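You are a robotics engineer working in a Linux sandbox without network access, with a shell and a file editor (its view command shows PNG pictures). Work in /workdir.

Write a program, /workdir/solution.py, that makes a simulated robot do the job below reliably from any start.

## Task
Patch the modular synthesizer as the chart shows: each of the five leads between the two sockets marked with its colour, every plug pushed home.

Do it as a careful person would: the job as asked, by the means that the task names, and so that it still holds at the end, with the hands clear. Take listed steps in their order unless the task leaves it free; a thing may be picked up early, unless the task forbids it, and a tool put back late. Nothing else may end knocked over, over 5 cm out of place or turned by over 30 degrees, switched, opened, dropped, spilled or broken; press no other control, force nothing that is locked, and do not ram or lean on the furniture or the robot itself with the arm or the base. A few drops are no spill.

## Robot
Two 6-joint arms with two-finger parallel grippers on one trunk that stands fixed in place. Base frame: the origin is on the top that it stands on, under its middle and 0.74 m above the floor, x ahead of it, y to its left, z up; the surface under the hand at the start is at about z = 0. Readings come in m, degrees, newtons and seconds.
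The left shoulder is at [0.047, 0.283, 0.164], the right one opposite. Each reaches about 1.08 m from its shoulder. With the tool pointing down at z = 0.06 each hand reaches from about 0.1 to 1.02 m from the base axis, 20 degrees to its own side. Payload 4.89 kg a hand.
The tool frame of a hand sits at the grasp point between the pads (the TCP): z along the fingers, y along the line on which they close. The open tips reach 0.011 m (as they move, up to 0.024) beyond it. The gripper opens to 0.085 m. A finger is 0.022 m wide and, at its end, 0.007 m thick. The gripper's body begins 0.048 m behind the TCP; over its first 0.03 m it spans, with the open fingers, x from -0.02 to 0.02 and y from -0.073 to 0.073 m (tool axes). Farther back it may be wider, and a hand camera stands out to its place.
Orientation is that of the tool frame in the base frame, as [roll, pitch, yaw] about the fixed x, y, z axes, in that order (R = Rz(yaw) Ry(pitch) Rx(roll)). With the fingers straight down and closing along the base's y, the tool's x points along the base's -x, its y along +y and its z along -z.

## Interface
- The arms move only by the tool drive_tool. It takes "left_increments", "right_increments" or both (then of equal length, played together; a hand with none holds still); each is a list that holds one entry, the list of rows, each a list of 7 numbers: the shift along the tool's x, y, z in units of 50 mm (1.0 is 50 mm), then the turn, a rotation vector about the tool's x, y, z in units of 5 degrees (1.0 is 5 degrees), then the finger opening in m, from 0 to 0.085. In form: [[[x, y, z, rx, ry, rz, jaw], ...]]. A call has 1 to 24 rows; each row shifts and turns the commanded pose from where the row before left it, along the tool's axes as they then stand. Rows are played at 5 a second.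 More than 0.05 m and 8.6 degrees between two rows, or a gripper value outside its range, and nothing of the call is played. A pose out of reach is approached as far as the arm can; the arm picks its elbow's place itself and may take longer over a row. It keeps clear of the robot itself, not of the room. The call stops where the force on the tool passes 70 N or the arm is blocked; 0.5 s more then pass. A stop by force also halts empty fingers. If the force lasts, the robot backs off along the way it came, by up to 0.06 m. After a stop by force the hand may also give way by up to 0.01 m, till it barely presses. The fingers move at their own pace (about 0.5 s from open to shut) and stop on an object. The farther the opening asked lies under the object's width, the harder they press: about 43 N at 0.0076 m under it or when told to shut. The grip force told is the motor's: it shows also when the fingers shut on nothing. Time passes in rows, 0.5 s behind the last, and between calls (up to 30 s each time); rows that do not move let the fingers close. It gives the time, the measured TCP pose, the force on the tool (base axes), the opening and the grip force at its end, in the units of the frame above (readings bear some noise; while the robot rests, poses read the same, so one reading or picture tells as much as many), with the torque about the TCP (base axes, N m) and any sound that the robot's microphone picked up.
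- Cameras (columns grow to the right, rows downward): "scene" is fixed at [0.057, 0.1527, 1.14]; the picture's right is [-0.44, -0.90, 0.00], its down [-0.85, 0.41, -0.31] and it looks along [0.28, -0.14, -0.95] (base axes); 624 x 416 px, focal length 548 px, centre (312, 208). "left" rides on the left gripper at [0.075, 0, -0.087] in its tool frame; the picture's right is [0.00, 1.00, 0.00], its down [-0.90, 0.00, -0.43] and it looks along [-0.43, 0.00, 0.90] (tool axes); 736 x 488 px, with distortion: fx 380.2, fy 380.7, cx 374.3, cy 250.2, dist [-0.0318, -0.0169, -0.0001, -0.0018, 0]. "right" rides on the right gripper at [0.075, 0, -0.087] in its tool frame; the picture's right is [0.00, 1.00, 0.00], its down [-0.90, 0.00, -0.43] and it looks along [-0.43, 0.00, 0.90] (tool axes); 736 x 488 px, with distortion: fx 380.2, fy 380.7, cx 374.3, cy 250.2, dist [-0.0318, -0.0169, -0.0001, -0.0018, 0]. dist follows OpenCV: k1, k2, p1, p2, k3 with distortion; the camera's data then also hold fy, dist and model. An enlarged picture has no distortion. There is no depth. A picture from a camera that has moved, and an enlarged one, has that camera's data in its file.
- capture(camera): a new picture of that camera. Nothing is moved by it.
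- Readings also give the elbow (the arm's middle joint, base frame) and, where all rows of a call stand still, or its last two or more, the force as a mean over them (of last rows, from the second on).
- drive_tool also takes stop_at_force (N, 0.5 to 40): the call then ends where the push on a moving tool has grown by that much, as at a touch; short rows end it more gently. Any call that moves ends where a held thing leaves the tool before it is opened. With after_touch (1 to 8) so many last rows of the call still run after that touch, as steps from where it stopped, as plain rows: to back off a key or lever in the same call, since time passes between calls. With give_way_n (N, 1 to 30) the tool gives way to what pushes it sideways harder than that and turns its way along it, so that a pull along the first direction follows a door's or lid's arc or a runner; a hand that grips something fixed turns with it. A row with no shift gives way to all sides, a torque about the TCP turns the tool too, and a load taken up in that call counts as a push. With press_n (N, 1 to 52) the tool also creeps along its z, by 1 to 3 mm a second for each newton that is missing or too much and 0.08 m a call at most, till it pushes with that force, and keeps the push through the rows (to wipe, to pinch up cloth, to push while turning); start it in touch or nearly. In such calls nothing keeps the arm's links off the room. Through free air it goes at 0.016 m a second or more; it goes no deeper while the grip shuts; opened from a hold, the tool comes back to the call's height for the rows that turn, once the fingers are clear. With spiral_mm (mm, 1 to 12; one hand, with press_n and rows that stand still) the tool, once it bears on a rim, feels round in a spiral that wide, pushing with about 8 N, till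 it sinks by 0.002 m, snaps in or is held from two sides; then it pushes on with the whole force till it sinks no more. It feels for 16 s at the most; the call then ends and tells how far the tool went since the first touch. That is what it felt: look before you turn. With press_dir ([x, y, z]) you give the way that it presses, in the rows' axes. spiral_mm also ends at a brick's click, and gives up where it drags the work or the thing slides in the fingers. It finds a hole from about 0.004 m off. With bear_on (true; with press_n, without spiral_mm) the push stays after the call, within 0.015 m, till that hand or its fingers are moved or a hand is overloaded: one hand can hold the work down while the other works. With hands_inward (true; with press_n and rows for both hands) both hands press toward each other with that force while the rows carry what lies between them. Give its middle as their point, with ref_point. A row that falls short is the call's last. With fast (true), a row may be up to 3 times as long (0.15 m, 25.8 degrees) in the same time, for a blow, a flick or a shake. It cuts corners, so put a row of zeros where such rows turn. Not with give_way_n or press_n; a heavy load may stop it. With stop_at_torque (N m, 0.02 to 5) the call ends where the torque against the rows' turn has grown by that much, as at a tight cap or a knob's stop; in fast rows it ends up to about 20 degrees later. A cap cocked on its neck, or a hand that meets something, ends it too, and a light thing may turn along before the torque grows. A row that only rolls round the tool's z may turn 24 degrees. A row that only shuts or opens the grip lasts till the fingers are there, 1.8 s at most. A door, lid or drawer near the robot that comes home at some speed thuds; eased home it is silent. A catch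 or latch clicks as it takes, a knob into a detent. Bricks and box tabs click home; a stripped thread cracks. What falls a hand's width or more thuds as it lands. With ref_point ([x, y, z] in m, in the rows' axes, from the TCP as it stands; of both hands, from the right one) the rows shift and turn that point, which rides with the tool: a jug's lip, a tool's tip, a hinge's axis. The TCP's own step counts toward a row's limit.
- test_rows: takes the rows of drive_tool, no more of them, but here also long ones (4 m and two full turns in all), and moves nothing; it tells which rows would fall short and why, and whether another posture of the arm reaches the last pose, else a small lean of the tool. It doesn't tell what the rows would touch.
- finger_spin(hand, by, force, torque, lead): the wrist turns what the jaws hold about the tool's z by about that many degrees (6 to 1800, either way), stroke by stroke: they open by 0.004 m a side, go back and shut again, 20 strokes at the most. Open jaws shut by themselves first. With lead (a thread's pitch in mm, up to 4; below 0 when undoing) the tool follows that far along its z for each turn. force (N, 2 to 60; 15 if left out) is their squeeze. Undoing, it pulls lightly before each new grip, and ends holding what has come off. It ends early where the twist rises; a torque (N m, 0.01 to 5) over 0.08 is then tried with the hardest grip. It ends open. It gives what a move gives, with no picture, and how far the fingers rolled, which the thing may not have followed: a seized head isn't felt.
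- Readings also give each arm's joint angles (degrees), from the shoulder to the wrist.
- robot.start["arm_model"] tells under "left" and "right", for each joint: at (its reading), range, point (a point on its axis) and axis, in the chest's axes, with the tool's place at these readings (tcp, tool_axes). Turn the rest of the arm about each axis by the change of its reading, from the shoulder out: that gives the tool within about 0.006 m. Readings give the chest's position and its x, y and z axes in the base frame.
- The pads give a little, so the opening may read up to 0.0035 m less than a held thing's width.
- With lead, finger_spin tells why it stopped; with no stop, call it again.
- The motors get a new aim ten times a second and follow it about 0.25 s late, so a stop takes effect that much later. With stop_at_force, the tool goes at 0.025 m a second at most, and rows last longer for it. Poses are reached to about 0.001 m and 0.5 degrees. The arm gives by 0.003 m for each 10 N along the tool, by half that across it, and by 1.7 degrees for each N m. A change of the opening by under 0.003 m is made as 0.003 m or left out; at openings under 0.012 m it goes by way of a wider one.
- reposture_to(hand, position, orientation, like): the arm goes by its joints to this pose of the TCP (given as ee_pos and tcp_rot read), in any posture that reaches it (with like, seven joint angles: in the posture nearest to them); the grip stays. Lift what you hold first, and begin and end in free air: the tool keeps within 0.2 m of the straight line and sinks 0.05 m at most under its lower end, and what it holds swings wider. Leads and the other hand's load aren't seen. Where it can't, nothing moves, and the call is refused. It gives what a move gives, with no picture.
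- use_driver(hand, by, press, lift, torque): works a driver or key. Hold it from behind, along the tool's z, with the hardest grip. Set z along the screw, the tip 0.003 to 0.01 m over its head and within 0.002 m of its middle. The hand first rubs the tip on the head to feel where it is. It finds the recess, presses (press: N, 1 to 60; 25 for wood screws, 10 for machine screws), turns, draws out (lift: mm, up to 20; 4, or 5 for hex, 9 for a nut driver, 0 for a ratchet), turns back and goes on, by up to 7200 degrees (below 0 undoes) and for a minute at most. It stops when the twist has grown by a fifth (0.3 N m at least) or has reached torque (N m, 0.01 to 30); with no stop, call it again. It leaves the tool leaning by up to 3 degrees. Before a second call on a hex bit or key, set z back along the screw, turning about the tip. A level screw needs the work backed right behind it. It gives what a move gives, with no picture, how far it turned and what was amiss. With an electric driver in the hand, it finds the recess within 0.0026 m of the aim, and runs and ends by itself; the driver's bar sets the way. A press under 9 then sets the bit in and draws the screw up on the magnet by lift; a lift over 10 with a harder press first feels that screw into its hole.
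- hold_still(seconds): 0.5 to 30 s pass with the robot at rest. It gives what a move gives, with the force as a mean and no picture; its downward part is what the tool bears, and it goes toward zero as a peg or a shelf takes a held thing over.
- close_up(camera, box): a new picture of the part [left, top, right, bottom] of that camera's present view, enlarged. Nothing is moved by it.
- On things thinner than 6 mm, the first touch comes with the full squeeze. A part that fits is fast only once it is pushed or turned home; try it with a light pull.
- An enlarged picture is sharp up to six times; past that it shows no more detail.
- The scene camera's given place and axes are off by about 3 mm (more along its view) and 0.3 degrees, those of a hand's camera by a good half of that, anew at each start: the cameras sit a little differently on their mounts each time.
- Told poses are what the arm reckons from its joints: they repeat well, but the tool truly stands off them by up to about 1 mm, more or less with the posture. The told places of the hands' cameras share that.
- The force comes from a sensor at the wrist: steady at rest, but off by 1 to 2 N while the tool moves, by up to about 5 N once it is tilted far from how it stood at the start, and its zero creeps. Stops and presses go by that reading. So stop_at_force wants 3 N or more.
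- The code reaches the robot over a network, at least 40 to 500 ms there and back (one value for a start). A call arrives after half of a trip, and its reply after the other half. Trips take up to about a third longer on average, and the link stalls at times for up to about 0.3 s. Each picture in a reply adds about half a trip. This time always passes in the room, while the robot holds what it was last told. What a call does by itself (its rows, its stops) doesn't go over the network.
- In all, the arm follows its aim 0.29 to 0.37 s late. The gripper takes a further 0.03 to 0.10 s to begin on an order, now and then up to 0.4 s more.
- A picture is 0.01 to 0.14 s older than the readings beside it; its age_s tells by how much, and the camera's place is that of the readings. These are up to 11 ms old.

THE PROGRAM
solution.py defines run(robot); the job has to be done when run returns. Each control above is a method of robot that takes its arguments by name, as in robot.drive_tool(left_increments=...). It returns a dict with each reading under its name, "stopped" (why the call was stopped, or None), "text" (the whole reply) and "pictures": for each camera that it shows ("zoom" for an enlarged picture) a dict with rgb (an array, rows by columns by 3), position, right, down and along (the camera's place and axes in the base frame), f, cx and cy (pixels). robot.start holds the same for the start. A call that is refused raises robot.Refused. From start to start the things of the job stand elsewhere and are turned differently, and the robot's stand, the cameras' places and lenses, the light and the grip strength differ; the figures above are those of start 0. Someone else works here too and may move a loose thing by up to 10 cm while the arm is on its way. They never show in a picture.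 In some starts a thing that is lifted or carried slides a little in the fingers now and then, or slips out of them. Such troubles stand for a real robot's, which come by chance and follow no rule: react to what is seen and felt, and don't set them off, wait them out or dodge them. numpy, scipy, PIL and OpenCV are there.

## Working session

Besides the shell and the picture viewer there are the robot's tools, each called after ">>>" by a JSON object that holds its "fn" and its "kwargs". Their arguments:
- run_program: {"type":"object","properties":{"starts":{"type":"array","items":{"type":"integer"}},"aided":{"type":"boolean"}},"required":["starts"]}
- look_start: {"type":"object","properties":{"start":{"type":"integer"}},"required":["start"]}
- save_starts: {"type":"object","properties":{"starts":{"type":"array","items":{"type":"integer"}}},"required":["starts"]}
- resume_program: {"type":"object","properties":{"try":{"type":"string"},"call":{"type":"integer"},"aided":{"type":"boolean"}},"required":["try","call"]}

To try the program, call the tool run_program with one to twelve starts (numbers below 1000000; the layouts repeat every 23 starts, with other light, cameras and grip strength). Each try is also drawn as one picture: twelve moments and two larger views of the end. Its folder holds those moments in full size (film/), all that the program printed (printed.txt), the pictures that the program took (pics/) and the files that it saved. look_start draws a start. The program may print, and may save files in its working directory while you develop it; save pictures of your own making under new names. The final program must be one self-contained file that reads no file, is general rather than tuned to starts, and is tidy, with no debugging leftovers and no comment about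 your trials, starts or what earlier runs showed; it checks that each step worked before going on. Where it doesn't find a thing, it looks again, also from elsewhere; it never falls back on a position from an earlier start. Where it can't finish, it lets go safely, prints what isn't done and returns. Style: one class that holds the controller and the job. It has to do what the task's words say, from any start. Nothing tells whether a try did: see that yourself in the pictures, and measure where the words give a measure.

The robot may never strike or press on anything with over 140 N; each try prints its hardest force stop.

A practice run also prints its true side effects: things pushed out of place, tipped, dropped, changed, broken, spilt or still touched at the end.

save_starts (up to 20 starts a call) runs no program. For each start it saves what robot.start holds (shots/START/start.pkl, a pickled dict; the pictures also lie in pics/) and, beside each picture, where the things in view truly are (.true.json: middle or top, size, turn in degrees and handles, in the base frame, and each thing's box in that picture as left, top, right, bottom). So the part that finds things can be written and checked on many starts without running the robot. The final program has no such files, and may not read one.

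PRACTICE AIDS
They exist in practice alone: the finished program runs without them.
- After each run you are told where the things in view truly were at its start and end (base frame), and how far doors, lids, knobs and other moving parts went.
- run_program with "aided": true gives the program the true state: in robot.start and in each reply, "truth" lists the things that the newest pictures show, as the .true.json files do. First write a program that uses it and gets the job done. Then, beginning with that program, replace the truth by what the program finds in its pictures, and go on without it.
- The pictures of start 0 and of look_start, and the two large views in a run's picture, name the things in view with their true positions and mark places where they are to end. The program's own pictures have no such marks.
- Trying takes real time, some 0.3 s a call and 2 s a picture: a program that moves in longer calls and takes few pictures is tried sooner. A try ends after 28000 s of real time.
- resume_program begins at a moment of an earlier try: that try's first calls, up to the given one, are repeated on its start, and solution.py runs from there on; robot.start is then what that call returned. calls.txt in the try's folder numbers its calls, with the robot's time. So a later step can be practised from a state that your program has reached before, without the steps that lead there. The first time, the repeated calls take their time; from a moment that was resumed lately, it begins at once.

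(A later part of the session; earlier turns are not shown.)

```bash
cd /workdir; cat src/4_pictures.py
```

```text
    # ------------------------------------------------------------------ pictures

    def snap(self, hand):
        return self.develop(hand, self.robot.capture(camera=hand)["pictures"][hand])

    def develop(self, hand, picture):
        """Turn a picture into a view: free of distortion and colour cast, with what may hide things in it."""
        f, cx, cy = picture["f"], picture["cx"], picture["cy"]
        lens = np.array([[f, 0, cx], [0, f, cy], [0, 0, 1]])
        taken = np.array([[f, 0, cx], [0, picture.get("fy", f), cy], [0, 0, 1]])
        distortion = np.array(picture.get("dist", np.zeros(5)), float)
        rgb = cv2.undistort(np.asarray(picture["rgb"], np.float32), taken, distortion, None, lens)
        if hand not in self.white:
            pixels = cv2.blur(rgb, (5, 5))[::4, ::4].reshape(-1, 3)
            value = pixels.max(axis=1)
            grey = pixels[(pixels.min(axis=1) > 0.6 * value) & (value > np.median(value)) & (value < 250)]
            cast = np.median(grey / grey.mean(axis=1, keepdims=True), axis=0)
            self.white[hand] = (cast * min(1, np.median(grey) / BRIGHTNESS)).astype(np.float32)
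        axes = Rotation.from_matrix(np.array([picture[key] for key in ("right", "down", "along")])).as_matrix()
        state = self.state(hand)
        eye = state.place - self.mount[hand][6:] + state.axes @ CAMERA
        view = Record(hand=hand, rgb=cv2.GaussianBlur(rgb / self.white[hand], (0, 0), 0.7), f=f, lens=lens,
                      centre=np.array([cx, cy]), told=(eye, axes),
                      fingers=[box for side in HANDS for box in self.finger_boxes(side)], tints={})
        self.mount_view(view, self.mount[hand])
        self.dump(view)  #D
        return view

    @staticmethod
    def mount_view(view, mount):
        """Correct a view's pose by its camera's shift and turn on the mount, and by its arm's offset."""
        eye, axes = view.told
        view.eye = eye + mount[:3] @ axes + mount[6:]
        view.axes = Rotation.from_rotvec(mount[3:6]).as_matrix() @ axes

    @staticmethod
    def project(view, points):
        local = (points - view.eye) @ view.axes.T
        return view.centre + view.f * local[..., :2] / np.maximum(local[..., 2:], 1e-3)

    @staticmethod
    def rays(view, pixels):
        return unit((np.asarray(pixels) - view.centre) / view.f @ view.axes[:2] + view.axes[2])

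    def on_plane(self, view, pixels, point, normal=UP):
        rays = self.rays(view, pixels)
        return view.eye + rays * ((point - view.eye) @ normal / (rays @ normal))[..., None]

    def triangulate(self, sightings):
        """The point nearest to the rays of (view, pixel) pairs, and how far the worst ray misses it."""
        rays = [(view.eye, self.rays(view, pixel)) for view, pixel in sightings]
        across = [np.eye(3) - np.outer(ray, ray) for _, ray in rays]
        point = np.linalg.solve(sum(across) + 1e-9 * np.eye(3), sum(m @ eye for m, (eye, _) in zip(across, rays)))
        return point, max(norm(m @ (point - eye)) for m, (eye, _) in zip(across, rays))

    @staticmethod
    def sample(image, pixels):
        return map_coordinates(image, [pixels[..., 1], pixels[..., 0]], order=1, cval=0.0)

    def visible(self, view, points):
        pixels = self.project(view, points)
        seen = np.all((pixels > 3) & (pixels < np.array(view.rgb.shape[1::-1]) - 4), axis=-1)
        for box in view.fingers + ([self.case] if self.case else []):
            seen &= ~box_hides(box, view.eye, points)
        return seen

    @staticmethod
    def tint(view, colour):
        """How strongly each pixel shows the colour, and the mask of the pixels that have it."""
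        if colour not in view.tints:
            red, green, blue = cv2.split(view.rgb)
            a, b, hue = red - (green + blue) / 2, (green - blue) * 0.866, np.radians(HUES[colour])
            along, across = a * np.cos(hue) + b * np.sin(hue), b * np.cos(hue) - a * np.sin(hue)
            strength = np.maximum(along - 1.5 * np.abs(across), 0).astype(np.float32)
            mask = strength > 0.3 * np.maximum(np.maximum(red, green), blue) + 4
            view.tints[colour] = Record(strength=strength, mask=mask.astype(np.float32))
        return view.tints[colour]

    def other_lead(self, view, colour, pixels):
        """Whether a lead of another colour shows at these pixels, and so may hide this one."""
        return sum(self.sample(self.tint(view, name).mask, pixels) for name in HUES if name != colour) > 0.5

    def blobs(self, view, colour, thickness):
        """Patches of a colour that are thicker than so many pixels (a number, or one for each pixel)."""
        mask = cv2.morphologyEx(self.tint(view, colour).mask.astype(np.uint8), cv2.MORPH_CLOSE, np.ones((3, 3)))
        depth = cv2.distanceTransform(mask, cv2.DIST_L2, cv2.DIST_MASK_PRECISE)
        count, labels = cv2.connectedComponents((2 * depth - 1 > thickness).astype(np.uint8))
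        found = []
        for label in range(1, count):
            rows, columns = np.nonzero(labels == label)
            radius = depth[rows, columns].max()
            pixels = np.column_stack([columns, rows])
            middle = np.average(pixels, axis=0, weights=depth[rows, columns] ** 2)
            seeds = []
            for index in np.argsort(norm(pixels - middle) / 20 - depth[rows, columns]):
                seed = Record(pixel=pixels[index], radius=depth[rows[index], columns[index]])
                if seed.radius > 0.75 * radius and all(norm(seed.pixel - old.pixel) > old.radius for old in seeds):
                    seeds.append(seed)
            found.append(Record(pixel=middle, radius=radius, reach=norm(pixels - middle).max(), seeds=seeds))
        return found

    # ------------------------------------------------------------------ finding the synthesizer and the chart

    def find_rings(self, view, height):
        """Pixels of the sockets in a view: bright rings round a dark hole, on a dark panel."""
        step, corner, size = 0.001, np.array([0.0, -0.5, height]), (750, 1000)
        to_view = view.lens @ view.axes @ np.column_stack([step * AHEAD, step * LEFT, corner - view.eye])
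        plan = cv2.warpPerspective(view.rgb.min(axis=2), to_view, size, flags=cv2.INTER_LINEAR | cv2.WARP_INVERSE_MAP,
                                   borderValue=255)

        def around(radius):
            shifts = [np.round(radius / step * heading(angle)[:2]).astype(int) for angle in np.arange(12) * np.pi / 6]
            return np.sort([np.roll(plan, shift, axis=(0, 1)) for shift in shifts], axis=0)

        ring, outside = around(0.0065)[2], around(0.0108)[9]
        score = cv2.blur((ring - np.maximum(outside, cv2.blur(plan, (3, 3)))) / (ring + 20), (3, 3))
        rows, columns = np.nonzero((score == cv2.dilate(score, np.ones((21, 21)))) & (score > 0.15))
        offsets = np.stack(np.meshgrid(*[np.arange(-5, 5.1, 0.25)] * 2), axis=-1).reshape(-1, 2)
        offsets = offsets[norm(offsets) < 4.6]
        holes = []
        for middle in np.column_stack([columns, rows]).astype(float):
            for _ in range(5):
                grey = self.sample(plan, middle + offsets)
                dark = np.clip(np.percentile(grey, 55) - grey, 0, None) + 1e-6
                middle = middle + dark @ offsets / dark.sum()
            holes.append(corner + step * np.append(middle, 0))
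        return self.project(view, np.reshape(holes, (-1, 3)))

    def measure_panel(self, views):
        """Fit the sockets, and the cameras' true places on their mounts, to the rings that the views agree on."""
        tracks = []
        for view in views:
            for pixel in self.find_rings(view, CASE_HEIGHT):
                point = self.on_plane(view, pixel, CASE_HEIGHT * UP)
                near = [track for track in tracks if norm(track.point - point) < 0.015]
                if not near:
                    tracks.append(Record(point=point, sightings=[]))
                (near or tracks[-1:])[0].sightings.append((view, pixel))
        tracks = [track for track in tracks
                  if len(track.sightings) >= max(2, 0.6 * sum(self.visible(view, track.point) for view in views))
                  and self.triangulate(track.sightings)[1] < 0.008]
        tracks = [track for track in tracks if not any(
            norm(track.point - other.point) < 0.035 and len(other.sightings) > len(track.sightings) for other in tracks)]
        if len(tracks) < 2 * len(HUES):
            return False

        def unpack(values):
            points = np.column_stack([values[19:].reshape(-1, 2), np.full(len(tracks), values[18])])
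            return {"left": values[:9], "right": values[9:18]}, points

        def misfit(values):
            mounts, points = unpack(values)
            for view in views:
                self.mount_view(view, mounts[view.hand])
            errors = [(self.project(view, point) - pixel) / 0.5
                      for track, point in zip(tracks, points) for view, pixel in track.sightings]
            return np.concatenate(errors + [values[:18] / np.tile(np.repeat([0.0015, 0.003, 0.0005], 3), 2)])

        first = np.concatenate([np.zeros(18), [CASE_HEIGHT]] + [track.point[:2] for track in tracks])
        fit = least_squares(misfit, first, loss="soft_l1", x_scale=0.001)
        self.log("panel", len(tracks), "rms", np.sqrt(np.mean(misfit(fit.x) ** 2)) * 0.5, fit.x[:19] * 1000)  #D
        self.mount, self.sockets = unpack(fit.x)
        steps = np.array([b - a for a, b in itertools.combinations(self.sockets, 2)])
        angles = np.arctan2(steps[:, 1], steps[:, 0])
        trial = np.radians(np.arange(-30, 30, 0.1))
        yaw = trial[np.argmax(np.exp(20 * (np.cos(4 * (angles - trial[:, None])) - 1)) @ norm(steps))]
        axes = spin(UP, yaw)
        local = self.sockets @ axes
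        low = local.min(axis=0) * [1, 1, 0] - [CASE_FRONT, CASE_SIDE, 0]
        high = local.max(axis=0) * [1, 1, 0] + [CASE_BACK, CASE_SIDE, CASE_HEIGHT]
        self.case = Record(middle=axes @ (low + high) / 2, axes=axes, half=(high - low) / 2)
        last_row = self.sockets[local[:, 0] > local[:, 0].max() - 0.01]
        knobs = last_row + axes[:, 0] * KNOB_BEHIND + 0.004 * UP
        brackets = [level(self.case.middle) + sign * axes[:, 1] * (self.case.half[1] + 0.007) - 0.006 * UP
                    for sign in (1, -1)]
        self.bumps = np.array([[*point, 0.015] for point in (*knobs, *brackets)])
        return True

    def read_chart(self, views):
        """Find the chart's coloured dots in two views and lay their pattern over the sockets."""
        dots = []
        for colour in HUES:
            rounds = [[blob for blob in self.blobs(view, colour, 7) if blob.reach < blob.radius - 2] for view in views]
            for a, b in itertools.product(*rounds):
                point, miss = self.triangulate([(views[0], a.pixel), (views[1], b.pixel)])
                if miss < 0.002 and 0.03 < point[2] < CHART_HEIGHT and point[0] > self.case.middle[0]:
                    dots.append((colour, point))
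        points = np.reshape([point for _, point in dots], (-1, 3))
        self.log("dots", len(dots))  #D
        if len(dots) < 2 * len(HUES):
            return False
        planes = [(a, unit(cross(b - a, c - a))) for a, b, c in itertools.combinations(points, 3)
                  if norm(cross(b - a, c - a)) > 0.002]
        planes = [(a, normal) for a, normal in planes if abs(normal[1]) < 0.6]
        if not planes:
            return False
        on_sheet = max((np.abs((points - a) @ normal) < 0.004 for a, normal in planes), key=np.sum)
        colours, points = [colour for (colour, _), keep in zip(dots, on_sheet) if keep], points[on_sheet]
        if any(colours.count(colour) != 2 for colour in HUES):
            return False
        origin = points.mean(axis=0)
        normal = np.linalg.svd(points - origin)[2][2]
        sheet = frame(normal * -np.sign(normal[0]), UP)
        drawn = (points - origin) @ sheet[:, :2]
        real = ((self.sockets - self.case.middle) @ self.case.axes)[:, :2]

        best = None
        for scale in itertools.product(np.arange(0.5, 1.6, 0.05), repeat=2):
            for anchor in real:
                nearest = norm(((drawn - drawn[0]) / scale + anchor)[:, None] - real).argmin(axis=1)
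                if len(set(nearest)) < len(drawn) or (best and np.array_equal(nearest, best.nearest)):
                    continue
                plane = np.column_stack([real, np.ones(len(real))])
                mapping = np.linalg.lstsq(plane[nearest], drawn, rcond=None)[0]
                if norm(plane[nearest] @ mapping - drawn).max() > 0.005 or np.abs(mapping[[0, 1], [1, 0]]).max() > 0.1:
                    continue
                spare = origin + np.delete(plane, nearest, axis=0) @ mapping @ sheet[:, :2].T
                grey = views[0].rgb.mean(axis=2)
                hole, paper = (self.sample(grey, self.project(views[0], spare + shift * sheet[:, 1]))
                               for shift in (0, 0.012))
                marked = np.sum(hole < 0.75 * paper)
                if not best or marked > best.marked:
                    best = Record(nearest=nearest, marked=marked, middle=origin + sheet[:, 1] * mapping[2, 1])
        if not best:
            return False
        self.patch = {colour: [int(i) for i, name in zip(best.nearest, colours) if name == colour] for colour in HUES}
        foot = best.middle - sheet[:, 0] * best.middle[2] / sheet[2, 0]
        half = np.array([CHART_HEIGHT / sheet[2, 0] / 2, CHART_WIDTH / 2, 0.1])
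        self.chart = Record(middle=foot + sheet @ (half * [1, 0, -1]), axes=sheet, half=half)
        self.wall = (foot + sheet[:, 0] * 2 * half[0])[0] + 0.02
        return True

    # ------------------------------------------------------------------ finding plugs

    def outline(self, view, plug):
        """Points on the edge of a plug's barrel and tail as the view sees it, and directions out of that edge."""
        towards = view.eye - point_on(plug, BARREL_MIDDLE)
        near = unit(towards - plug.axis * (towards @ plug.axis))
        across = cross(plug.axis, near)
        points, outward = [], []
        stations = [(s, BARREL_RADIUS) for s in np.linspace(PIN_END + 0.003, BARREL_END - 0.003, 6)]
        if abs(unit(towards) @ plug.axis) < 0.75:
            stations += [(BARREL_END + 0.006, 0.0039), (BARREL_END + 0.009, 0.0035)]
        for side in (across, -across):
            for station, radius in stations:
                points.append(point_on(plug, station) + radius * side)
                outward.append(side)
            for station, sign in ((PIN_END, 1), (BARREL_END, -1)):
                rim = point_on(plug, station)
                facing = unit(view.eye - rim) @ plug.axis * sign
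                bulge = -near if facing > 0 else near
                angles = (52, 62) if sign < 0 else (35, 45, 55) if facing > 0 else (8, 24, 40)
                for angle in np.radians(angles):
                    radial = np.cos(angle) * bulge + np.sin(angle) * side
                    tangent = cross(plug.axis, radial)
                    normal = unit(cross(tangent, view.eye - rim))
                    points.append(rim + BARREL_RADIUS * radial)
                    outward.append(normal * np.sign(normal @ (radial + sign * plug.axis)))
        return np.array(points), np.array(outward)

    def edges(self, view, colour, plug, search):
        """Where the colour really ends near the points of a plug's outline that are in sight."""
        points, outward = self.outline(view, plug)
        seen = self.visible(view, points) & self.visible(view, points + 0.001 * outward)
        points, outward = points[seen], outward[seen]
        pixels = self.project(view, points)
        normals = unit(self.project(view, points + 0.0005 * outward) - pixels)
        reach = max(search * view.f / norm(view.eye - plug.tip), 2.0) + 1
        offsets = np.arange(-reach, reach + 0.01, 0.25)
        probes = pixels[:, None] + offsets[:, None] * normals[:, None]
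        tint = self.tint(view, colour)
        strength = self.sample(tint.strength, probes)
        fall = -gaussian_filter1d(strength, 2, axis=1, order=1, mode="nearest") * 4
        fall *= self.sample(tint.mask, probes - 2 * normals[:, None]) > 0.5
        peak, each = np.argmax(fall, axis=1), np.arange(len(points))
        good = fall[each, peak] > 0.08 * strength.max(axis=1) + 1.5
        good &= (peak > 1) & (peak < len(offsets) - 2)
        good &= self.sample(tint.mask, probes[each, peak] + 3.5 * normals) < 0.5
        borders = np.where(good[:, None], probes[each, peak], pixels)
        clear = ~(self.other_lead(view, colour, borders + 1.5 * normals) | self.other_lead(view, colour, borders + 3 * normals))
        good &= clear
        return Record(points=points[good], ends=np.sign(np.round(outward[good] @ plug.axis, 3)), normals=normals[good],
                      pixels=borders[good], expected=clear.sum())

    def fit_plug(self, views, colour, guess, spread=(0.01, 0.01, 0.01, 0.5, 0.5), sideways=None, search=0.005):
        """Move a guessed plug till its outline lies on the edges in the views; None if there are hardly any.

        The spread tells how far off the guess may be: shifted lengthwise, sideways and across; turned sideways
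        and across. Sideways is level unless given. Shading draws the edges in, which is fitted along.
        """
        pivot = point_on(guess, BARREL_MIDDLE)
        sideways = cross(guess.axis, UP) + 1e-6 * LEFT if sideways is None else sideways
        axes = frame(guess.axis, sideways)[:, [2, 0, 1]]
        prior = np.array([*spread, 0.5, 0.001])

        def placed(values):
            axis = unit(guess.axis + axes[:, 1:] @ values[3:5])
            return Record(tip=pivot + axes @ values[:3] + axis * BARREL_MIDDLE, axis=axis)

        def errors(values, plug, found):
            moved = placed(values)
            turn = frame(plug.axis, sideways) @ frame(moved.axis, sideways).T
            points = [(edge.points - plug.tip - np.outer(edge.ends * values[6], plug.axis)) @ turn + moved.tip
                      for edge in found]
            return values[5] - EDGE_INSET + np.concatenate([
                np.sum((self.project(view, part) - edge.pixels) * edge.normals, axis=1)
                for view, part, edge in zip(views, points, found)])

        values = np.zeros(7)
        for reach in (search, search, search / 2, 0.0018, 0.0015):
            plug = placed(values)
            found = [self.edges(view, colour, plug, reach) for view in views]
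            if sum(len(edge.points) for edge in found) < 6:
                return None
            for _ in range(4):
                error = errors(values, plug, found)
                slope = np.column_stack([(errors(values + step, plug, found) - error) / 1e-5 for step in 1e-5 * np.eye(7)])
                weight = 2 / (1 + (error / (reach * 600)) ** 2)
                values = values - np.linalg.solve(slope.T * weight @ slope + np.diag(prior ** -2.0),
                                                  slope.T @ (weight * error) + values / prior ** 2)
        close = np.split(np.abs(errors(values, plug, found)) < 1.5, np.cumsum([len(edge.points) for edge in found])[:-1])
        plug = placed(values)
        plug.support = min(int(part.sum()) for part in close)
        plug.match = min((part.sum() + 1) / (edge.expected + 1) for part, edge in zip(close, found))
        plug.foot = sum(int(np.sum(part & (edge.ends > 0))) for part, edge in zip(close, found))
        plug.inset = values[5:] * [1, 1000]  #D
        return plug

    def find_cable(self, views, colour):
        """Stretches of cable that lie straight and alone on the table in two views, each as a pin that would lie there."""
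        rows, columns = np.nonzero(self.tint(views[0], colour).mask)
        points = self.on_plane(views[0], np.column_stack([columns, rows]), CABLE_RADIUS * UP)
        points = points[self.sample(self.tint(views[1], colour).mask, self.project(views[1], points)) > 0.5]
        stretches = []
        for point in points[np.unique(np.round(points / 0.012), axis=0, return_index=True)[1]]:
            near = points[norm(points - point) < 0.018]
            middle = near.mean(axis=0)
            _, spread, directions = np.linalg.svd((near - middle) / np.sqrt(len(near)), full_matrices=False)
            around = middle + 0.014 * np.array([heading(angle) for angle in np.arange(0, 2 * np.pi, 0.1)])
            if (spread[0] > 0.009 and spread[1] < CABLE_RADIUS
                    and not self.other_lead(views[0], colour, self.project(views[0], around)).any()):
                stretches.append(Record(tip=level(middle) + 0.0125 * directions[0] + BARREL_RADIUS * UP, axis=directions[0]))
        return stretches

    def likeness(self, views, colour, middle, axes):
        """For each axis, how much the views look like a plug with this barrel middle that points that way."""
        score = np.zeros(len(axes))
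        for view in views:
            mask = self.tint(view, colour).mask
            across = unit(np.cross(axes, view.eye - middle))
            for stations, sideways, weight in (((0.031, 0.037, 0.051, 0.057), (-0.0045, 0, 0.0045), 1.0),
                                               ((0.032, 0.044, 0.056), (-0.010, 0.010), -0.5),
                                               ((0.065, 0.070, 0.076), (0,), 0.4),
                                               ((0.068,), (-0.007, 0.007), -0.2),
                                               ((0.008, 0.014, 0.020), (0,), -0.4)):
                points = np.array([middle + (BARREL_MIDDLE - station) * axes + offset * across
                                   for station in stations for offset in sideways])
                pixels = self.project(view, points)
                shown = np.where(self.visible(view, points), self.sample(mask, pixels), 0.5)
                shown = np.maximum(shown, 0.5 * self.other_lead(view, colour, pixels) * (weight > 0))
                score += weight * shown.mean(axis=0)
        return score / len(views)

    def find_plugs(self, views, colour):
        """The plugs of a colour that two views both show, the most certain first."""
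        seeds = []
        for view in views:
            rows, columns = np.indices(view.rgb.shape[:2])
            sink = ((columns - view.centre[0]) * view.axes[0, 2] + (rows - view.centre[1]) * view.axes[1, 2]
                    + view.f * view.axes[2, 2])
            per_metre = np.maximum(-sink, 0.3 * view.f) / max(view.eye[2] - 0.02, 0.05)
            seeds.append([seed for blob in self.blobs(view, colour, 0.009 * per_metre) for seed in blob.seeds])
        index = np.arange(400) + 0.5
        rise = 1 - index / 200
        directions = np.column_stack([np.sqrt(1 - rise ** 2) * wave(2.39996 * index) for wave in (np.cos, np.sin)]
                                     + [rise])

        def on_chart(middle):
            return self.chart and box_distance(self.chart, middle) < (0.003 if middle[2] < 0.02 else 0.012)

        guesses = []
        for a, b in itertools.product(*seeds):
            middle, miss = self.triangulate([(views[0], a.pixel), (views[1], b.pixel)])
            sizes = [seed.radius * ((middle - view.eye) @ view.axes[2]) / view.f for seed, view in zip((a, b), views)]
            if (miss < 0.003 and -0.03 < middle[2] < 0.4 and 0.005 < min(sizes) and max(sizes) < 0.012
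                    and not on_chart(middle)):
                score = self.likeness(views, colour, middle, directions) - 0.1 * np.abs(rise)
                guesses.append((score.max(), middle, directions[np.argmax(score)]))

        def known(middle):
            return any(norm(self.project(view, middle) - self.project(view, point_on(other, BARREL_MIDDLE)))
                       < 0.011 * view.f / norm(middle - view.eye) for other in plugs for view in views)

        plugs = []
        for _, middle, axis in sorted(guesses, key=lambda guess: -guess[0])[:12]:
            plug = not known(middle) and self.fit_plug(views, colour, Record(tip=middle + axis * BARREL_MIDDLE, axis=axis))
            if plug:
                middle = point_on(plug, BARREL_MIDDLE)
                score, reverse = self.likeness(views, colour, middle, np.array([plug.axis, -plug.axis]))
                self.log("  cand", colour, middle * 1000, plug.axis, score, reverse, plug.match, plug.support, plug.inset)  #D
                if (plug.match > 0.4 and score > max(reverse + 0.15, 0.8) and score + plug.match > 1.7 and plug.support > 5
                        and middle[2] > 0 and not on_chart(middle) and not known(middle)):
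                    plugs.append(plug)
        return plugs
```

```bash
cd /workdir; sed -n 1,290p src/6_hands.py
```

```text
    # ------------------------------------------------------------------ picking a plug up

    def pin_grips(self, plug):
        """Ways to pinch a plug's pin from above, as (cost, place, axes)."""
        sideways = unit(cross(plug.axis, UP) + 1e-6 * LEFT)
        grips = []
        for lean, roll, depth in itertools.product(np.radians([0, 10, -10, 20, -20, 34, -34]),
                                                   np.radians([0, 12, -12, 25, -25]), (0.0053, 0.004, 0.0028)):
            down = spin(plug.axis, roll) @ cross(plug.axis, sideways)
            axes = frame(down * np.cos(lean) - plug.axis * np.sin(lean), plug.axis)
            deep = depth - 0.022 * max(np.sin(lean), 0)
            back = PIN_END - 0.0045 - (deep + BARREL_RADIUS) * max(-np.tan(lean), 0)
            corner = point_on(plug, back) + deep * down
            cost = abs(lean) + 1.5 * abs(roll) + 150 * (0.0053 - depth) + 0.3 * angle_between(axes[:, 2], -UP)
            cost += 2 * (lean < -0.2)  # leaves the other hand no room, but serves to lay the plug elsewhere
            grips.append((cost, corner + axes @ [0.011, 0, -FINGERTIP], axes))
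        return self.ranked(grips)

    def grip_options(self, hand, plug, grips, others=None):
        """Those of the grips that this hand can make, each with the state above it from which it goes down."""
        neighbours = [self.plug_spheres(other) for plugs in self.loose.values() for other in plugs
                      if norm(other.tip - plug.tip) > 0.005]
        neighbours = np.vstack([np.zeros((0, 4))] + neighbours)
        for cost, place, axes in grips:
            state = self.posture(hand, place, axes)
            if not state or self.clearance({hand: state}, others, {hand: 0.006}) < 0.0008:
                continue
            for width, approach in itertools.product((0.03, 0.02, 0.014), (UP, -axes[:, 2])):
                way = [self.shifted(state, rise * approach) for rise in (0, 0.025, 0.05, 0.075, 0.1)]
                if (all(way) and abs(way[-1].joints[5] - state.joints[5]) < 1
                        and self.gap(self.spheres(state, width)[1], neighbours) > 0.002
                        and all(self.clearance({hand: step}, others, {hand: width}) > 0.0008 for step in way)):
                    yield Record(goals={hand: way[-1]}, grip=state, width=width, approach=approach, cost=cost)
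                    break

    def rest(self, views, colour, plug):
        """The measured plug, laid flat on the table or the panel if that is where it lies."""
        middle = point_on(plug, BARREL_MIDDLE)
        on_case = box_distance(self.case, level(middle) + 0.03 * UP) < 0
        height = BARREL_RADIUS + CASE_HEIGHT * on_case
        eye = np.mean([view.eye for view in views], axis=0)
        plug.lying = middle[2] < height + 0.006 and abs(plug.axis[2]) < 0.35
        if plug.lying:
            axis = unit(level(plug.axis))
            middle = eye + (middle - eye) * (height - eye[2]) / (middle[2] - eye[2])
            flat = self.fit_plug(views, colour, Record(tip=middle + axis * BARREL_MIDDLE, axis=axis),
                                 (0.005, 0.005, 1e-5, 0.3, 1e-3), search=0.002)
            if flat:
                plug.tip, plug.axis = flat.tip, flat.axis
        return plug

    def curl(self, colour, plug):
        """The side of a plug to which its lead curls: 1 for left, -1 for right, 0 if the other plug is unknown."""
        return np.sign(sum((other.tip - plug.tip) @ cross(UP, plug.axis) for other in self.loose[colour]))

    def grips(self, hand, radius):
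        return abs(self.width(hand) - 2 * radius) < 0.003

    def pinch(self, hand, option, shift, lying):
        """Go down to a grip, for a lying thing till the fingertips touch, and close the fingers; gives the state there."""
        self.glide(self.shifted(option.grip, shift + 0.008 * option.approach))
        goal = option.grip.place + shift - 0.004 * lying * UP
        if self.nudge(hand, goal - self.state(hand).place, step=0.002, stop_at_force=3.5):
            self.nudge(hand, 0.0008 * UP)
        state = self.state(hand)
        self.log("  down", (state.place - option.grip.place) * 1000)  #D
        self.set_jaw(hand, 0.0)
        return state

    def pick(self, hand, colour, plug):
        """Pinch a plug by its pin and lift it."""
        self.log("PICK", hand, colour, plug.tip * 1000, plug.axis)  #D
        option = self.travel(self.grip_options(hand, plug, self.pin_grips(plug)))
        self.log("grip", option.cost, option.width, option.approach, option.grip.axes[:, 2])  #D
        self.jaw[hand] = option.width
        self.glide(self.shifted(option.grip, 0.05 * option.approach))
        view = self.snap(hand)
        still = self.fit_plug([view], colour, plug, (0.005, 0.005, 0.0005, 0.1, 0.02))
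        self.log("still", still and (still.match, still.support, (still.tip - plug.tip) * 1000))  #D
        crept = still and point_on(still, PIN_END) - point_on(plug, PIN_END)
        if not still or still.match < 0.5 or norm(crept) > 0.006:
            self.glide(option.goals[hand])
            raise RuntimeError(f"the {colour} plug is no longer where it was seen")
        crept *= max(0, 1 - 0.0015 / (norm(crept) + 1e-9))
        state = self.pinch(hand, option, crept, plug.lying)
        if not self.grips(hand, PIN_RADIUS):
            self.set_jaw(hand, option.width)
            self.glide(option.goals[hand])
            raise RuntimeError(f"the fingers did not close on the {colour} pin")
        flat = np.array([1, 0, 1])
        self.held[hand] = Record(colour=colour, by_pin=True, tip=(plug.tip + crept - state.place) @ state.axes * flat,
                                 axis=unit(plug.axis @ state.axes * flat))
        self.curls[colour] = self.curl(colour, plug)
        self.loose[colour] = [other for other in self.loose[colour] if norm(other.tip - plug.tip) > 0.005]
        self.glide(option.goals[hand])

    def pulls(self, hand, colour, plug, stretches):
        """Options for drawing a plug to a freer place by one of these stretches of its cable, the best first."""
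        pulls = []
        for stretch, bearing, length in itertools.product(stretches, np.radians(np.arange(0, 360, 20)), (0.08, 0.14)):
            pull, lead = length * heading(bearing), level(stretch.tip - plug.tip)
            if pull @ lead > 0:
                pin = level(stretch.tip + pull) - norm(lead) * unit(lead + pull)
                cost = self.crowding(colour, pin) + 0.3 * angle_between(unit(pull), unit(lead))
                cost += 8 * norm(stretch.tip - point_on(plug, PLUG_END))
                cost += sum(20 * max(0.07 - norm(level(other.tip - pin)), 0) for other in self.loose[colour])
                pulls.append((cost, stretch, pull))
        for cost, stretch, pull in self.ranked(pulls)[:200]:
            if not hasattr(stretch, "option"):
                stretch.option = next(self.grip_options(hand, stretch, self.pin_grips(stretch)[:30]), None)
            lifted = stretch.option and self.shifted(stretch.option.grip, 0.025 * stretch.option.approach)
            end = lifted and self.shifted(lifted, pull)
            way = end and self.leg({hand: lifted}, {hand: end})
            if way and all(self.clearance(states, None, {hand: 0.03}) > 0.004 for states in way):
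                yield Record(**vars(stretch.option), way=[{hand: lifted}] + way, pull=pull)

    def tug(self, colour, plug):
        """Draw a plug whose pin cannot be gripped where it lies along the table by its cable."""
        hand = self.hand_for(plug.tip)
        self.park(OTHER[hand])
        stretches = self.find_cable(self.stereo(hand, point_on(plug, 0.13), plug.axis, 0.25), colour)
        option = self.travel(self.pulls(hand, colour, plug, stretches))
        self.log("TUG", hand, colour, plug.tip * 1000, len(stretches), option.grip.place * 1000, option.pull * 1000)  #D
        self.jaw[hand] = option.width
        self.pinch(hand, option, np.zeros(3), True)
        if self.width(hand) > CABLE_RADIUS:
            self.play(option.way, stop_at_force=SNAG)
            self.loose[colour] = []
        self.log("tugged", self.width(hand), self.force(hand))  #D
        self.set_jaw(hand, 0.03)
        self.withdraw(hand, HOVER * UP)

    # ------------------------------------------------------------------ handing it over

    def aim(self, hand, hold, tip, axis, sideways):
        """The state in which a hand that holds a plug in this way has its tip here, pointing along the axis."""
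        axes = frame(axis, sideways) @ frame(hold.axis, LEFT).T
        return self.posture(hand, tip - axes @ hold.tip, axes)

    def taking(self, taker, plug, sideways):
        """The taker's states for a handover: two to look from, one in line with the plug, and the grip."""
        grip = self.aim(taker, BARREL_HOLD, plug.tip, plug.axis, sideways)
        if not grip:
            return None
        shifts = [(0.005, 0.035, -0.09), (0.005, -0.035, -0.09), (0, 0, -0.06)]
        states = [self.shifted(grip, grip.axes @ shift) for shift in shifts] + [grip]
        return states if all(states) and np.ptp([state.joints[5] for state in states]) < 1 else None

    def meetings(self, giver, anchor=None):
        """Options for where to hand the held plug over, the best first; the anchor is where its cable is fast."""
        taker, hold, now = OTHER[giver], self.held[giver], self.state(giver)
        places = []
        for x, y, z, bearing in itertools.product(np.arange(0.2, 0.51, 0.05), np.arange(-0.5, 0.51, 0.05), (0.16, 0.23),
                                                  np.radians(np.arange(0, 360, 15))):
            tip, outward = np.array([x, y, z]), heading(bearing)
            cost = 0.4 * angle_between(outward, SIDE[giver] * LEFT) + 2 * z
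            if anchor is None:
                cost += 2 * norm(level(tip - now.place)) + abs(x - 0.33) - 4 * z
            else:
                span = norm(tip - 0.062 * outward + 0.037 * UP - anchor)
                if span > SPAN - 0.02:
                    continue
                cost += 5 * abs(span - 0.23) + 0.8 * angle_between(outward, unit(level(tip - anchor))) + abs(x - 0.33)
            cost += 8 * self.loop_depth(beads(tip, tip - 0.14 * outward + 0.12 * UP, 0.03, 0.1))
            places.append((cost, tip, outward))
        options = []
        for cost, tip, outward in sorted(places, key=lambda place: place[0])[:1500]:
            for extra, pitch in ((0, 0.55), (0.25, 0.85), (0.4, 0.25)):
                axis, sideways = outward * np.cos(pitch) - UP * np.sin(pitch), cross(outward, UP)
                state = self.aim(giver, hold, tip, axis, sideways)
                if state:
                    options.append((cost + extra + 0.25 * abs(state.joints[5] - now.joints[5]), state, sideways))
        for cost, state, sideways in self.ranked(options):
            steps = self.taking(taker, self.plug_in(state), sideways)
            away = self.shifted(state, -0.08 * state.axes[:, 2])
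            if (steps and away and self.clearance({giver: state}, {taker: steps[0]}, {taker: 0.04}, True) >= MARGIN
                    and self.clearance({giver: away}, {taker: steps[-1]}, {giver: 0.03, taker: 0.04}) >= 0.006
                    and all(self.clearance({taker: step}, {giver: state}, {taker: 0.04}, step is not steps[-1])
                            >= (0.006 if step is steps[-1] else MARGIN) for step in steps[::-1])):
                yield Record(goals={giver: state}, cost=cost)

    def anchor(self, colour):
        fast = [self.sockets[index] + (PLUG_END - PIN_END) * UP for index in self.patch[colour] if index in self.filled]
        return fast[0] if fast else None

    def hand_over(self, giver):
        """Pass the plug that one hand holds by the pin to the other, which takes it by the barrel."""
        taker, colour = OTHER[giver], self.held[giver].colour
        self.park(taker)
        option = self.travel(option for option in self.meetings(giver, self.anchor(colour))
                             if self.clearance(option.goals, roomy=True) >= MARGIN)
        self.log("meeting", option.cost)  #D
        state = self.state(giver)
        plug = self.plug_in(state)
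        self.log("HANDOVER", giver, plug.tip * 1000, plug.axis)  #D
        steps = self.taking(taker, plug, state.axes[:, 1])
        if not steps:
            raise RuntimeError("the plug is out of the other hand's reach")
        self.travel(iter([Record(goals={taker: steps[0]})]), {taker: 0.04})
        views = [self.snap(taker)]
        self.glide(steps[1])
        views.append(self.snap(taker))
        seen = self.fit_plug(views, colour, plug, (0.005, 0.002, 0.004, 0.03, 0.15), state.axes[:, 1])
        self.log("seen", seen and (seen.match, seen.support, (seen.tip - plug.tip) @ state.axes * 1000, (seen.axis - plug.axis) @ state.axes))  #D
        if not seen or seen.match < 0.6:
            seen = next((found for found in self.find_plugs(views, colour) if norm(found.tip - plug.tip) < 0.04), None)
        if not seen:
            raise RuntimeError(f"the {colour} plug was not seen in the {giver} hand")
        steps = self.taking(taker, seen, state.axes[:, 1])
        if not steps or self.clearance({taker: steps[3]}, None, {taker: 0.04}) < 0.002:
            raise RuntimeError(f"the {colour} plug lies awkwardly in the {giver} hand")
        self.glide(steps[2])
        self.glide(steps[3], step=0.015)
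        if norm(self.state(taker).place - steps[3].place) > 0.001:
            self.glide(steps[3])
        grip = self.state(taker)
        self.set_jaw(taker, 0.0)
        if not self.grips(taker, BARREL_RADIUS):
            self.set_jaw(taker, 0.04)
            self.glide(steps[2])
            raise RuntimeError(f"the fingers did not close on the {colour} barrel")
        flat = np.array([1, 0, 1])
        self.set_jaw(giver, 0.03)
        self.held[giver] = None
        self.held[taker] = Record(colour=colour, by_pin=False, tip=(seen.tip - grip.place) @ grip.axes * flat,
                                  axis=unit(seen.axis @ grip.axes * flat))
        self.glide(self.shifted(state, -0.08 * state.axes[:, 2]))

    def check_grip(self, hand):
        if not self.grips(hand, BARREL_RADIUS):
            raise RuntimeError(f"the {self.held[hand].colour} plug has slipped from the fingers")

    def check_hold(self, hand):
        """See where the plug sits in the fingers now."""
        self.check_grip(hand)
        state, hold, view = self.state(hand), self.held[hand], self.snap(hand)
        plug = self.plug_in(state)
        fits = [self.fit_plug([view], hold.colour, Record(tip=point_on(plug, back), axis=plug.axis),
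                              (0.004, 0.0005, 0.001, 0.01, 0.03), state.axes[:, 1]) for back in (0, -0.007, 0.007, -0.014)]
        fits = [fit for fit in fits if fit and fit.match > 0.45]
        self.log("hold", [(round(seen.match, 2), seen.support, seen.foot, (((seen.tip - state.place) @ state.axes - hold.tip) * 1000).round(1)) for seen in fits])  #D
        if fits:
            seen = max(fits, key=lambda fit: fit.support + 3 * fit.foot - 200 * norm(fit.tip - plug.tip))
            hold.tip = (seen.tip - state.place) @ state.axes * [1, 0, 1]
            hold.axis = unit(seen.axis @ state.axes * [1, 0, 1])

    # ------------------------------------------------------------------ plugging it in

    def upright(self, hand, tip, trail):
        """The state with the held plug pointing down, its tip here and its cable leaving towards the trail."""
        hold = self.held[hand] if self.held[hand] and not self.held[hand].by_pin else BARREL_HOLD
        return self.aim(hand, hold, tip, -UP, cross(UP, trail))

    def descent(self, hand, index, trail):
        """The states on the way down into a socket, if the hand can take it; else None."""
        states = [self.upright(hand, self.sockets[index] + height * UP, trail) for height in (HOVER, 0.03, 0, -PIN_END)]
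        others = {OTHER[hand]: self.parked(OTHER[hand])}
        if (all(states) and np.ptp([state.joints[5] for state in states]) < 1
                and all(self.clearance({hand: state}, others, {hand: 0.028}, skip=index) >= 0.004
                        for state in states[::-1])):
            return states
        return None

    def covering(self, colour, ends):
        """How much a lead's loop would be in the way of the other leads' empty sockets; ends are (socket, trail)."""
        (a, a_trail), (b, b_trail) = ((self.sockets[index], trail) for index, trail in ends)
        for reach in np.arange(0.13, 0, -0.01):
            corners = np.array([a, a + reach * a_trail, b + reach * b_trail, b])
            if norm(np.diff(corners, axis=0)).sum() < 0.85 * CABLE_LENGTH:
                break
        empty = self.sockets[[index for name in HUES if name != colour for index in self.missing(name)]]
        gaps = np.min([segment_distance(*pair, empty) for pair in zip(corners, corners[1:])], axis=0)
        return np.exp(-(gaps / 0.035) ** 2).sum()

    def crowding(self, colour, spot):
        """How hard a pin would be to reach at this place on the table."""
        others = [point_on(plug, np.linspace(0, 0.22, 23)) for name in HUES if name != colour for plug in self.loose[name]]
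        limits = [box_distance(self.case, spot) - 0.08, box_distance(self.chart, spot) - 0.09, self.wall - 0.12 - spot[0],
                  norm(spot) - 0.26, 0.45 - abs(spot[1]),
                  *(norm(level(spot - arm.points[0])) - 0.24 for arm in self.arms.values()),
                  *(0.5 * (norm(level(points - spot)).min() - 0.05) for points in others)]
        return -15 * np.minimum(limits, 0).sum() + 8 * self.loop_depth(np.array([[*level(spot) + 0.1 * UP, 0.02]]))

    def trail_options(self, colour, curl):
        """Ways to lay a lead out from one of its sockets onto the table, as (cost, socket, trail), the best first."""
        options = []
        for (index, mate), bearing in itertools.product(itertools.permutations(self.patch[colour]),
                                                        np.radians(np.arange(0, 360, 10))):
            trail, socket = heading(bearing), self.sockets[index]
            spots = level(socket) + LANDINGS @ [trail, curl * cross(trail, UP)]
```

```bash
cd /workdir; sed -n 291,560p src/6_hands.py
```

```text
            cost = np.mean([self.crowding(colour, spot) for spot in spots])
            if cost < 1.2:
                cost += 0.3 * min(self.covering(colour, [(index, trail), (mate, heading(angle))])
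                                  for angle in np.radians(np.arange(0, 360, 45)))
                cost += 0.3 * np.exp(-(segment_distance(socket, socket + 0.2 * trail, self.sockets[mate]) / 0.04) ** 2)
                cost += 0.5 * (index in self.trails and trail @ self.trails[index] > 0.99)
                options.append((cost, index, trail))
        return self.ranked(options)

    def landings(self, hand, colour, curl):
        """Options for bringing a hanging lead to one of its sockets so that its other plug comes to lie on free table."""
        others = {OTHER[hand]: self.parked(OTHER[hand])}
        for cost, index, trail in self.trail_options(colour, curl):
            way = [self.upright(hand, level(self.sockets[index]) + out * trail + height * UP, trail)
                   for out, height in ((0.22, 0.48), (0.22, 0.4), (0.21, 0.27), (0.12, 0.2))]
            way = way if way[0] else way[1:]
            down = all(way) and self.descent(hand, index, trail)
            if (down and np.ptp([state.joints[5] for state in way + down]) < 1.5
                    and all(self.clearance({hand: state}, others) >= MARGIN for state in way)):
                yield Record(goals={hand: way[0]}, way=way[1:] + down[:1], index=index, trail=trail, cost=cost)

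    def lay_out(self, hand):
        """Lift the whole lead and carry it to its first socket; gives that socket and the cable's direction."""
        state, colour = self.state(hand), self.held[hand].colour
        rise = (0.48 - self.plug_in(state).tip[2]) * UP
        shifts = (0 * UP, 0.06 * AHEAD, -0.06 * AHEAD, 0.06 * LEFT, -0.06 * LEFT, -0.08 * UP, -0.16 * UP)
        self.travel(self.reachable(hand, [(norm(shift), state.place + rise + shift, state.axes) for shift in shifts]))
        option = self.travel(self.landings(hand, colour, self.curls[colour]))
        self.log("LAY", option.cost, option.index, option.trail, self.curls[colour])  #D
        self.loose[colour] = []
        for state in option.way:
            self.glide(state)
        return option.index, option.trail

    def bring_over(self, hand):
        """Carry the lead's second plug to its socket; gives that socket and the cable's direction."""
        colour = self.held[hand].colour
        first, index = sorted(self.patch[colour], key=lambda index: index not in self.filled)
        trails = [(self.covering(colour, [(first, self.trails[first]), (index, trail)])
                   + 0.3 * angle_between(trail, unit(self.sockets[first] - self.sockets[index] + 0.05 * self.trails[first])),
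                   trail) for trail in map(heading, np.radians(np.arange(0, 360, 15)))]

        def options():
            for _, trail in self.ranked(trails):
                down = self.descent(hand, index, trail)
                if down:
                    yield Record(goals={hand: down[0]}, trail=trail)

        return index, self.travel(options()).trail

    def depth_in(self, hand, index):
        return (self.sockets[index] - self.plug_in(self.state(hand)).tip)[2]

    def slide_in(self, hand, index):
        """Lower the held plug onto a socket and follow the slope of its mouth; tells whether it went in."""
        rest = self.force(hand)
        for depth in (-0.004, 0.0095):
            way = self.sockets[index] - depth * UP - self.plug_in(self.state(hand)).tip
            if self.nudge(hand, way, step=0.002, stop_at_force=5):
                break
        for _ in range(7):
            load = self.force(hand) - rest
            self.log("   slide", (self.plug_in(self.state(hand)).tip - self.sockets[index]) * 1000, load)  #D
            if self.depth_in(hand, index) > 0.007 or load[2] > 12:
                break
            self.nudge(hand, level(load) * 0.0003 * (norm(level(load)) > 0.8) - 0.0015 * UP)
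        return self.depth_in(hand, index) > 0.007

    def enter(self, hand, index, trail):
        """Feel for a socket's hole, as the plug may have swung in the fingers; tells whether it was found."""
        hold = self.held[hand]
        tip, axis = hold.tip, hold.axis
        for swing, aside in PROBES:
            hold.axis = spin(LEFT, swing / PIVOT_TO_TIP) @ axis
            hold.tip = tip + PIVOT_TO_TIP * (hold.axis - axis) + aside * LEFT
            self.glide(self.upright(hand, self.sockets[index] + 0.01 * UP, trail), step=0.01)
            self.log("probe", swing * 1000, aside * 1000)  #D
            if self.slide_in(hand, index):
                return True
            self.nudge(hand, 0.012 * UP)
        hold.tip, hold.axis = tip, axis
        return False

    def sweep(self, hand, index):
        """Stir round a socket with the pin that is in it, to push cables off the nut."""
        self.nudge(hand, (self.depth_in(hand, index) + 0.002) * UP)
        start = self.state(hand)
        for reach in (0.014, 0.01):
            way = [{hand: self.shifted(start, reach * min(turn, 1) * heading(2 * np.pi * turn))}
                   for turn in np.linspace(0.1, 2, 24)]
            if all(states[hand] and self.clearance(states, skip=index) > 0.002 for states in way):
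                self.play(way, stop_at_force=SNAG)
                break
        self.log("SWEEP", reach, self.force(hand))  #D

    def regrip(self, hand, index):
        """Take a new hold of a plug that stands in a socket, as it may be wedged or have slid in the fingers."""
        place = self.state(hand).place + max(self.depth_in(hand, index) - 0.024, 0) * UP
        self.set_jaw(hand, 0.019)
        for _ in range(2):
            self.nudge(hand, place - self.state(hand).place)
        self.set_jaw(hand, 0.0)
        self.check_grip(hand)

    def push_home(self, hand, index, friction=0):
        """Push the held plug down its socket step by step, easing off sideways; tells whether it snapped in.

        Where the last stretch takes more than the socket's friction, a cable is under the barrel: it gives up then.
        """
        def unload():
            self.nudge(hand, (self.force(hand) - rest) * [0.00015, 0.00015, 0.00028])

        rest, regrips, self.snapped = self.force(hand), 0, False
        spare = 5 if self.failures[self.held[hand].colour] < 5 else PUSH
        trace = []  #D
        for _ in range(40):
            load, depth = self.force(hand) - rest, self.depth_in(hand, index)
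            trace.append("%.0f:%.0f%s" % (depth * 1000, load[2], "*" * self.snapped))  #D
            stands, slid = depth > PIN_END / 2, depth > PIN_END + 0.005
            if depth < PIN_END - 0.0045:
                friction = max(friction, load[2])
            enough = 20 if self.snapped else min(friction + spare, PUSH if stands else 30)
            if load[2] > enough or (slid and regrips > 2):
                break
            if slid or (stands and load[2] > 24 + 8 * regrips):
                unload()
                self.regrip(hand, index)
                regrips += 1
                trace.append("R")  #D
                continue
            ease = level(load) * 0.00015 * (norm(level(load)) > 1.5)
            if self.nudge(hand, ease - 0.003 * UP, step=0.002, stop_at_force=25):
                trace.append("B")  #D
                break
        self.log("pushed", " ".join(trace), self.reply[hand + "_finger_force"])  #D
        unload()
        return self.snapped

    def insert(self, hand, index, trail):
        """Push the held plug home, from over its socket, and let go of it."""
        colour, socket, jammed = self.held[hand].colour, self.sockets[index], False
        self.log("INSERT", hand, colour, index, socket * 1000, trail)  #D
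        self.trails[index] = trail
        self.pressed.discard(index)
        for _ in range(5):
            self.glide(self.upright(hand, socket + 0.02 * UP, trail))
            self.check_hold(hand)
            if not self.enter(hand, index, trail):
                break
            if jammed:
                self.sweep(hand, index)
            elif self.push_home(hand, index):
                self.filled[index] = colour
                self.release(hand, index, trail)
                return
            jammed = self.depth_in(hand, index) > 0.02
            if jammed:
                self.regrip(hand, index)
            self.nudge(hand, (self.depth_in(hand, index) + 0.018) * UP)
        self.glide(self.shifted(self.state(hand), HOVER * UP))
        raise RuntimeError(f"the {colour} plug did not go home")

    def release(self, hand, index, trail):
        """Let go of a plug in its socket, see how it stands, and take the hand away."""
        self.set_jaw(hand, 0.028)
        self.held[hand] = None
        self.proud.pop(index, None)
        self.withdraw(hand, 0.035 * UP)
        proud = self.standing(index, self.snap(hand))
        if proud and proud > 0.003:
            self.proud[index] = proud
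        self.withdraw(hand, 0.03 * UP - 0.02 * trail)
        self.withdraw(hand, 0.15 * UP)

    def withdraw(self, hand, shift):
        """Move a hand away from the panel gently; if a cable has caught on it, work it loose."""
        goal, axes = self.state(hand).place + shift, self.state(hand).axes
        for sidestep in ([0.03, 0, 0], [-0.03, 0.02, 0], [-0.03, -0.02, 0], [0.03, 0.03, 0], [0.03, -0.03, 0]):
            if not self.nudge(hand, goal - self.state(hand).place, stop_at_force=SNAG / 2):
                return
            self.log("SNAG", self.force(hand), self.state(hand).place * 1000)  #D
            self.scene()  #D
            slack = self.shifted(self.state(hand), level(axes @ sidestep) - 0.02 * UP)
            if slack and self.clearance({hand: slack}) > 0.003:
                self.nudge(hand, slack.place - self.state(hand).place, step=0.005, stop_at_force=2 * SNAG)
            if not self.held[hand]:
                self.set_jaw(hand, 0.05 if self.jaw[hand] < 0.04 else 0.028)
        raise RuntimeError(f"a cable holds the {hand} hand back")

    def standing(self, index, view):
        """How far a plug stands proud of its socket; None if the view doesn't show it there."""
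        home = self.sockets[index] - PIN_END * UP
        fits = [self.fit_plug([view], self.filled[index], Record(tip=home + rise * UP, axis=-UP),
                              (0.004, 0.0006, 0.0006, 0.015, 0.015), search=0.003) for rise in np.arange(0, PIN_END, 0.006)]
        seen = max(filter(None, fits), key=lambda fit: fit.support, default=None)
        self.log("standing", index, seen and (seen.match, seen.support, seen.foot, (seen.tip - home) * 1000))  #D
        return (seen.tip - home)[2] if seen and seen.match > 0.8 and seen.support >= 15 and seen.foot >= 4 else None

    def seize(self, index):
        """Take a plug that stands in a socket by its barrel; gives the hand and the way that its cable may leave."""
        colour = self.filled[index]
        self.log("SEIZE", colour, index)  #D
        choices = [(abs(turn) - SIDE[hand] * self.trails[index][1], hand, spin(UP, turn) @ self.trails[index])
                   for hand in HANDS for turn in np.radians([0, 15, -15, 30, -30, 50, -50])]
        for _, hand, trail in self.ranked(choices):
            down = self.descent(hand, index, trail)
            if down:
                break
        else:
            raise RuntimeError(f"the {colour} plug cannot be reached in its socket")
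        self.park(OTHER[hand])
        self.travel(iter([Record(goals={hand: down[0]})]), {hand: 0.028})
        self.glide(self.shifted(down[-1], self.proud.get(index, 0) * UP), step=0.015)
        self.set_jaw(hand, 0.0)
        if not self.grips(hand, BARREL_RADIUS):
            self.release(hand, index, trail)
            raise RuntimeError(f"the fingers did not close on the {colour} barrel")
        self.held[hand] = Record(colour=colour, **vars(BARREL_HOLD))
        return hand, trail

    def press(self, index):
        """Push a plug home that stands proud of its socket."""
        hand, trail = self.seize(index)
        self.push_home(hand, index, friction=22)
        self.pressed.add(index)
        self.release(hand, index, trail)
        if index in self.proud:
            raise RuntimeError(f"the {self.filled[index]} plug still stands proud")

    def unplug(self, index):
        """Draw a plug out of its socket again and keep it in hand."""
        hand, _ = self.seize(index)
        self.log("UNPLUG", index)  #D
        del self.filled[index]
        self.proud.pop(index, None)
        self.nudge(hand, 0.045 * UP)
        self.check_hold(hand)
        self.glide(self.shifted(self.state(hand), 0.08 * UP))

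    def put_down(self, hand):
        """Lay the held plug on a free part of the table."""
        hold, now, options = self.held[hand], self.state(hand), []
        anchor = self.anchor(hold.colour)
        self.log("PUT DOWN", hand)  #D
        for x, y, steeper in itertools.product(np.arange(0.25, 0.56, 0.03), np.arange(-0.45, 0.46, 0.03), (0, 0.3, 0.6)):
            tip = np.array([x, y, 0.015])
            outward = unit(level(tip - (self.case.middle if anchor is None else anchor)))
            cost = self.crowding(hold.colour, level(tip)) + steeper + norm(tip - now.place)
            cost += sum(20 * max(0.09 - norm(level(other.tip - tip)), 0) for other in self.loose[hold.colour])
            if cost < 2.5 and (anchor is None or 0.2 < norm(tip - anchor) < SPAN + 0.02):
                pitch = steeper + (0 if hold.by_pin else 0.6)
                state = self.aim(hand, hold, tip, outward * np.cos(pitch) - UP * np.sin(pitch), cross(outward, UP))
                above = state and self.shifted(state, HOVER * UP)
                if above:
                    options.append((cost, above, state))
        option = self.travel(Record(goals={hand: above}, low=state) for _, above, state in self.ranked(options)
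                             if self.clearance({hand: state}, None, {hand: 0.03}) > 0.004
                             and self.clearance({hand: above}, roomy=True) > MARGIN)
        self.glide(option.low)
        self.loose[hold.colour] = [self.plug_in(self.state(hand))]
        self.set_jaw(hand, 0.03)
        self.held[hand] = None
        self.glide(option.goals[hand])
```

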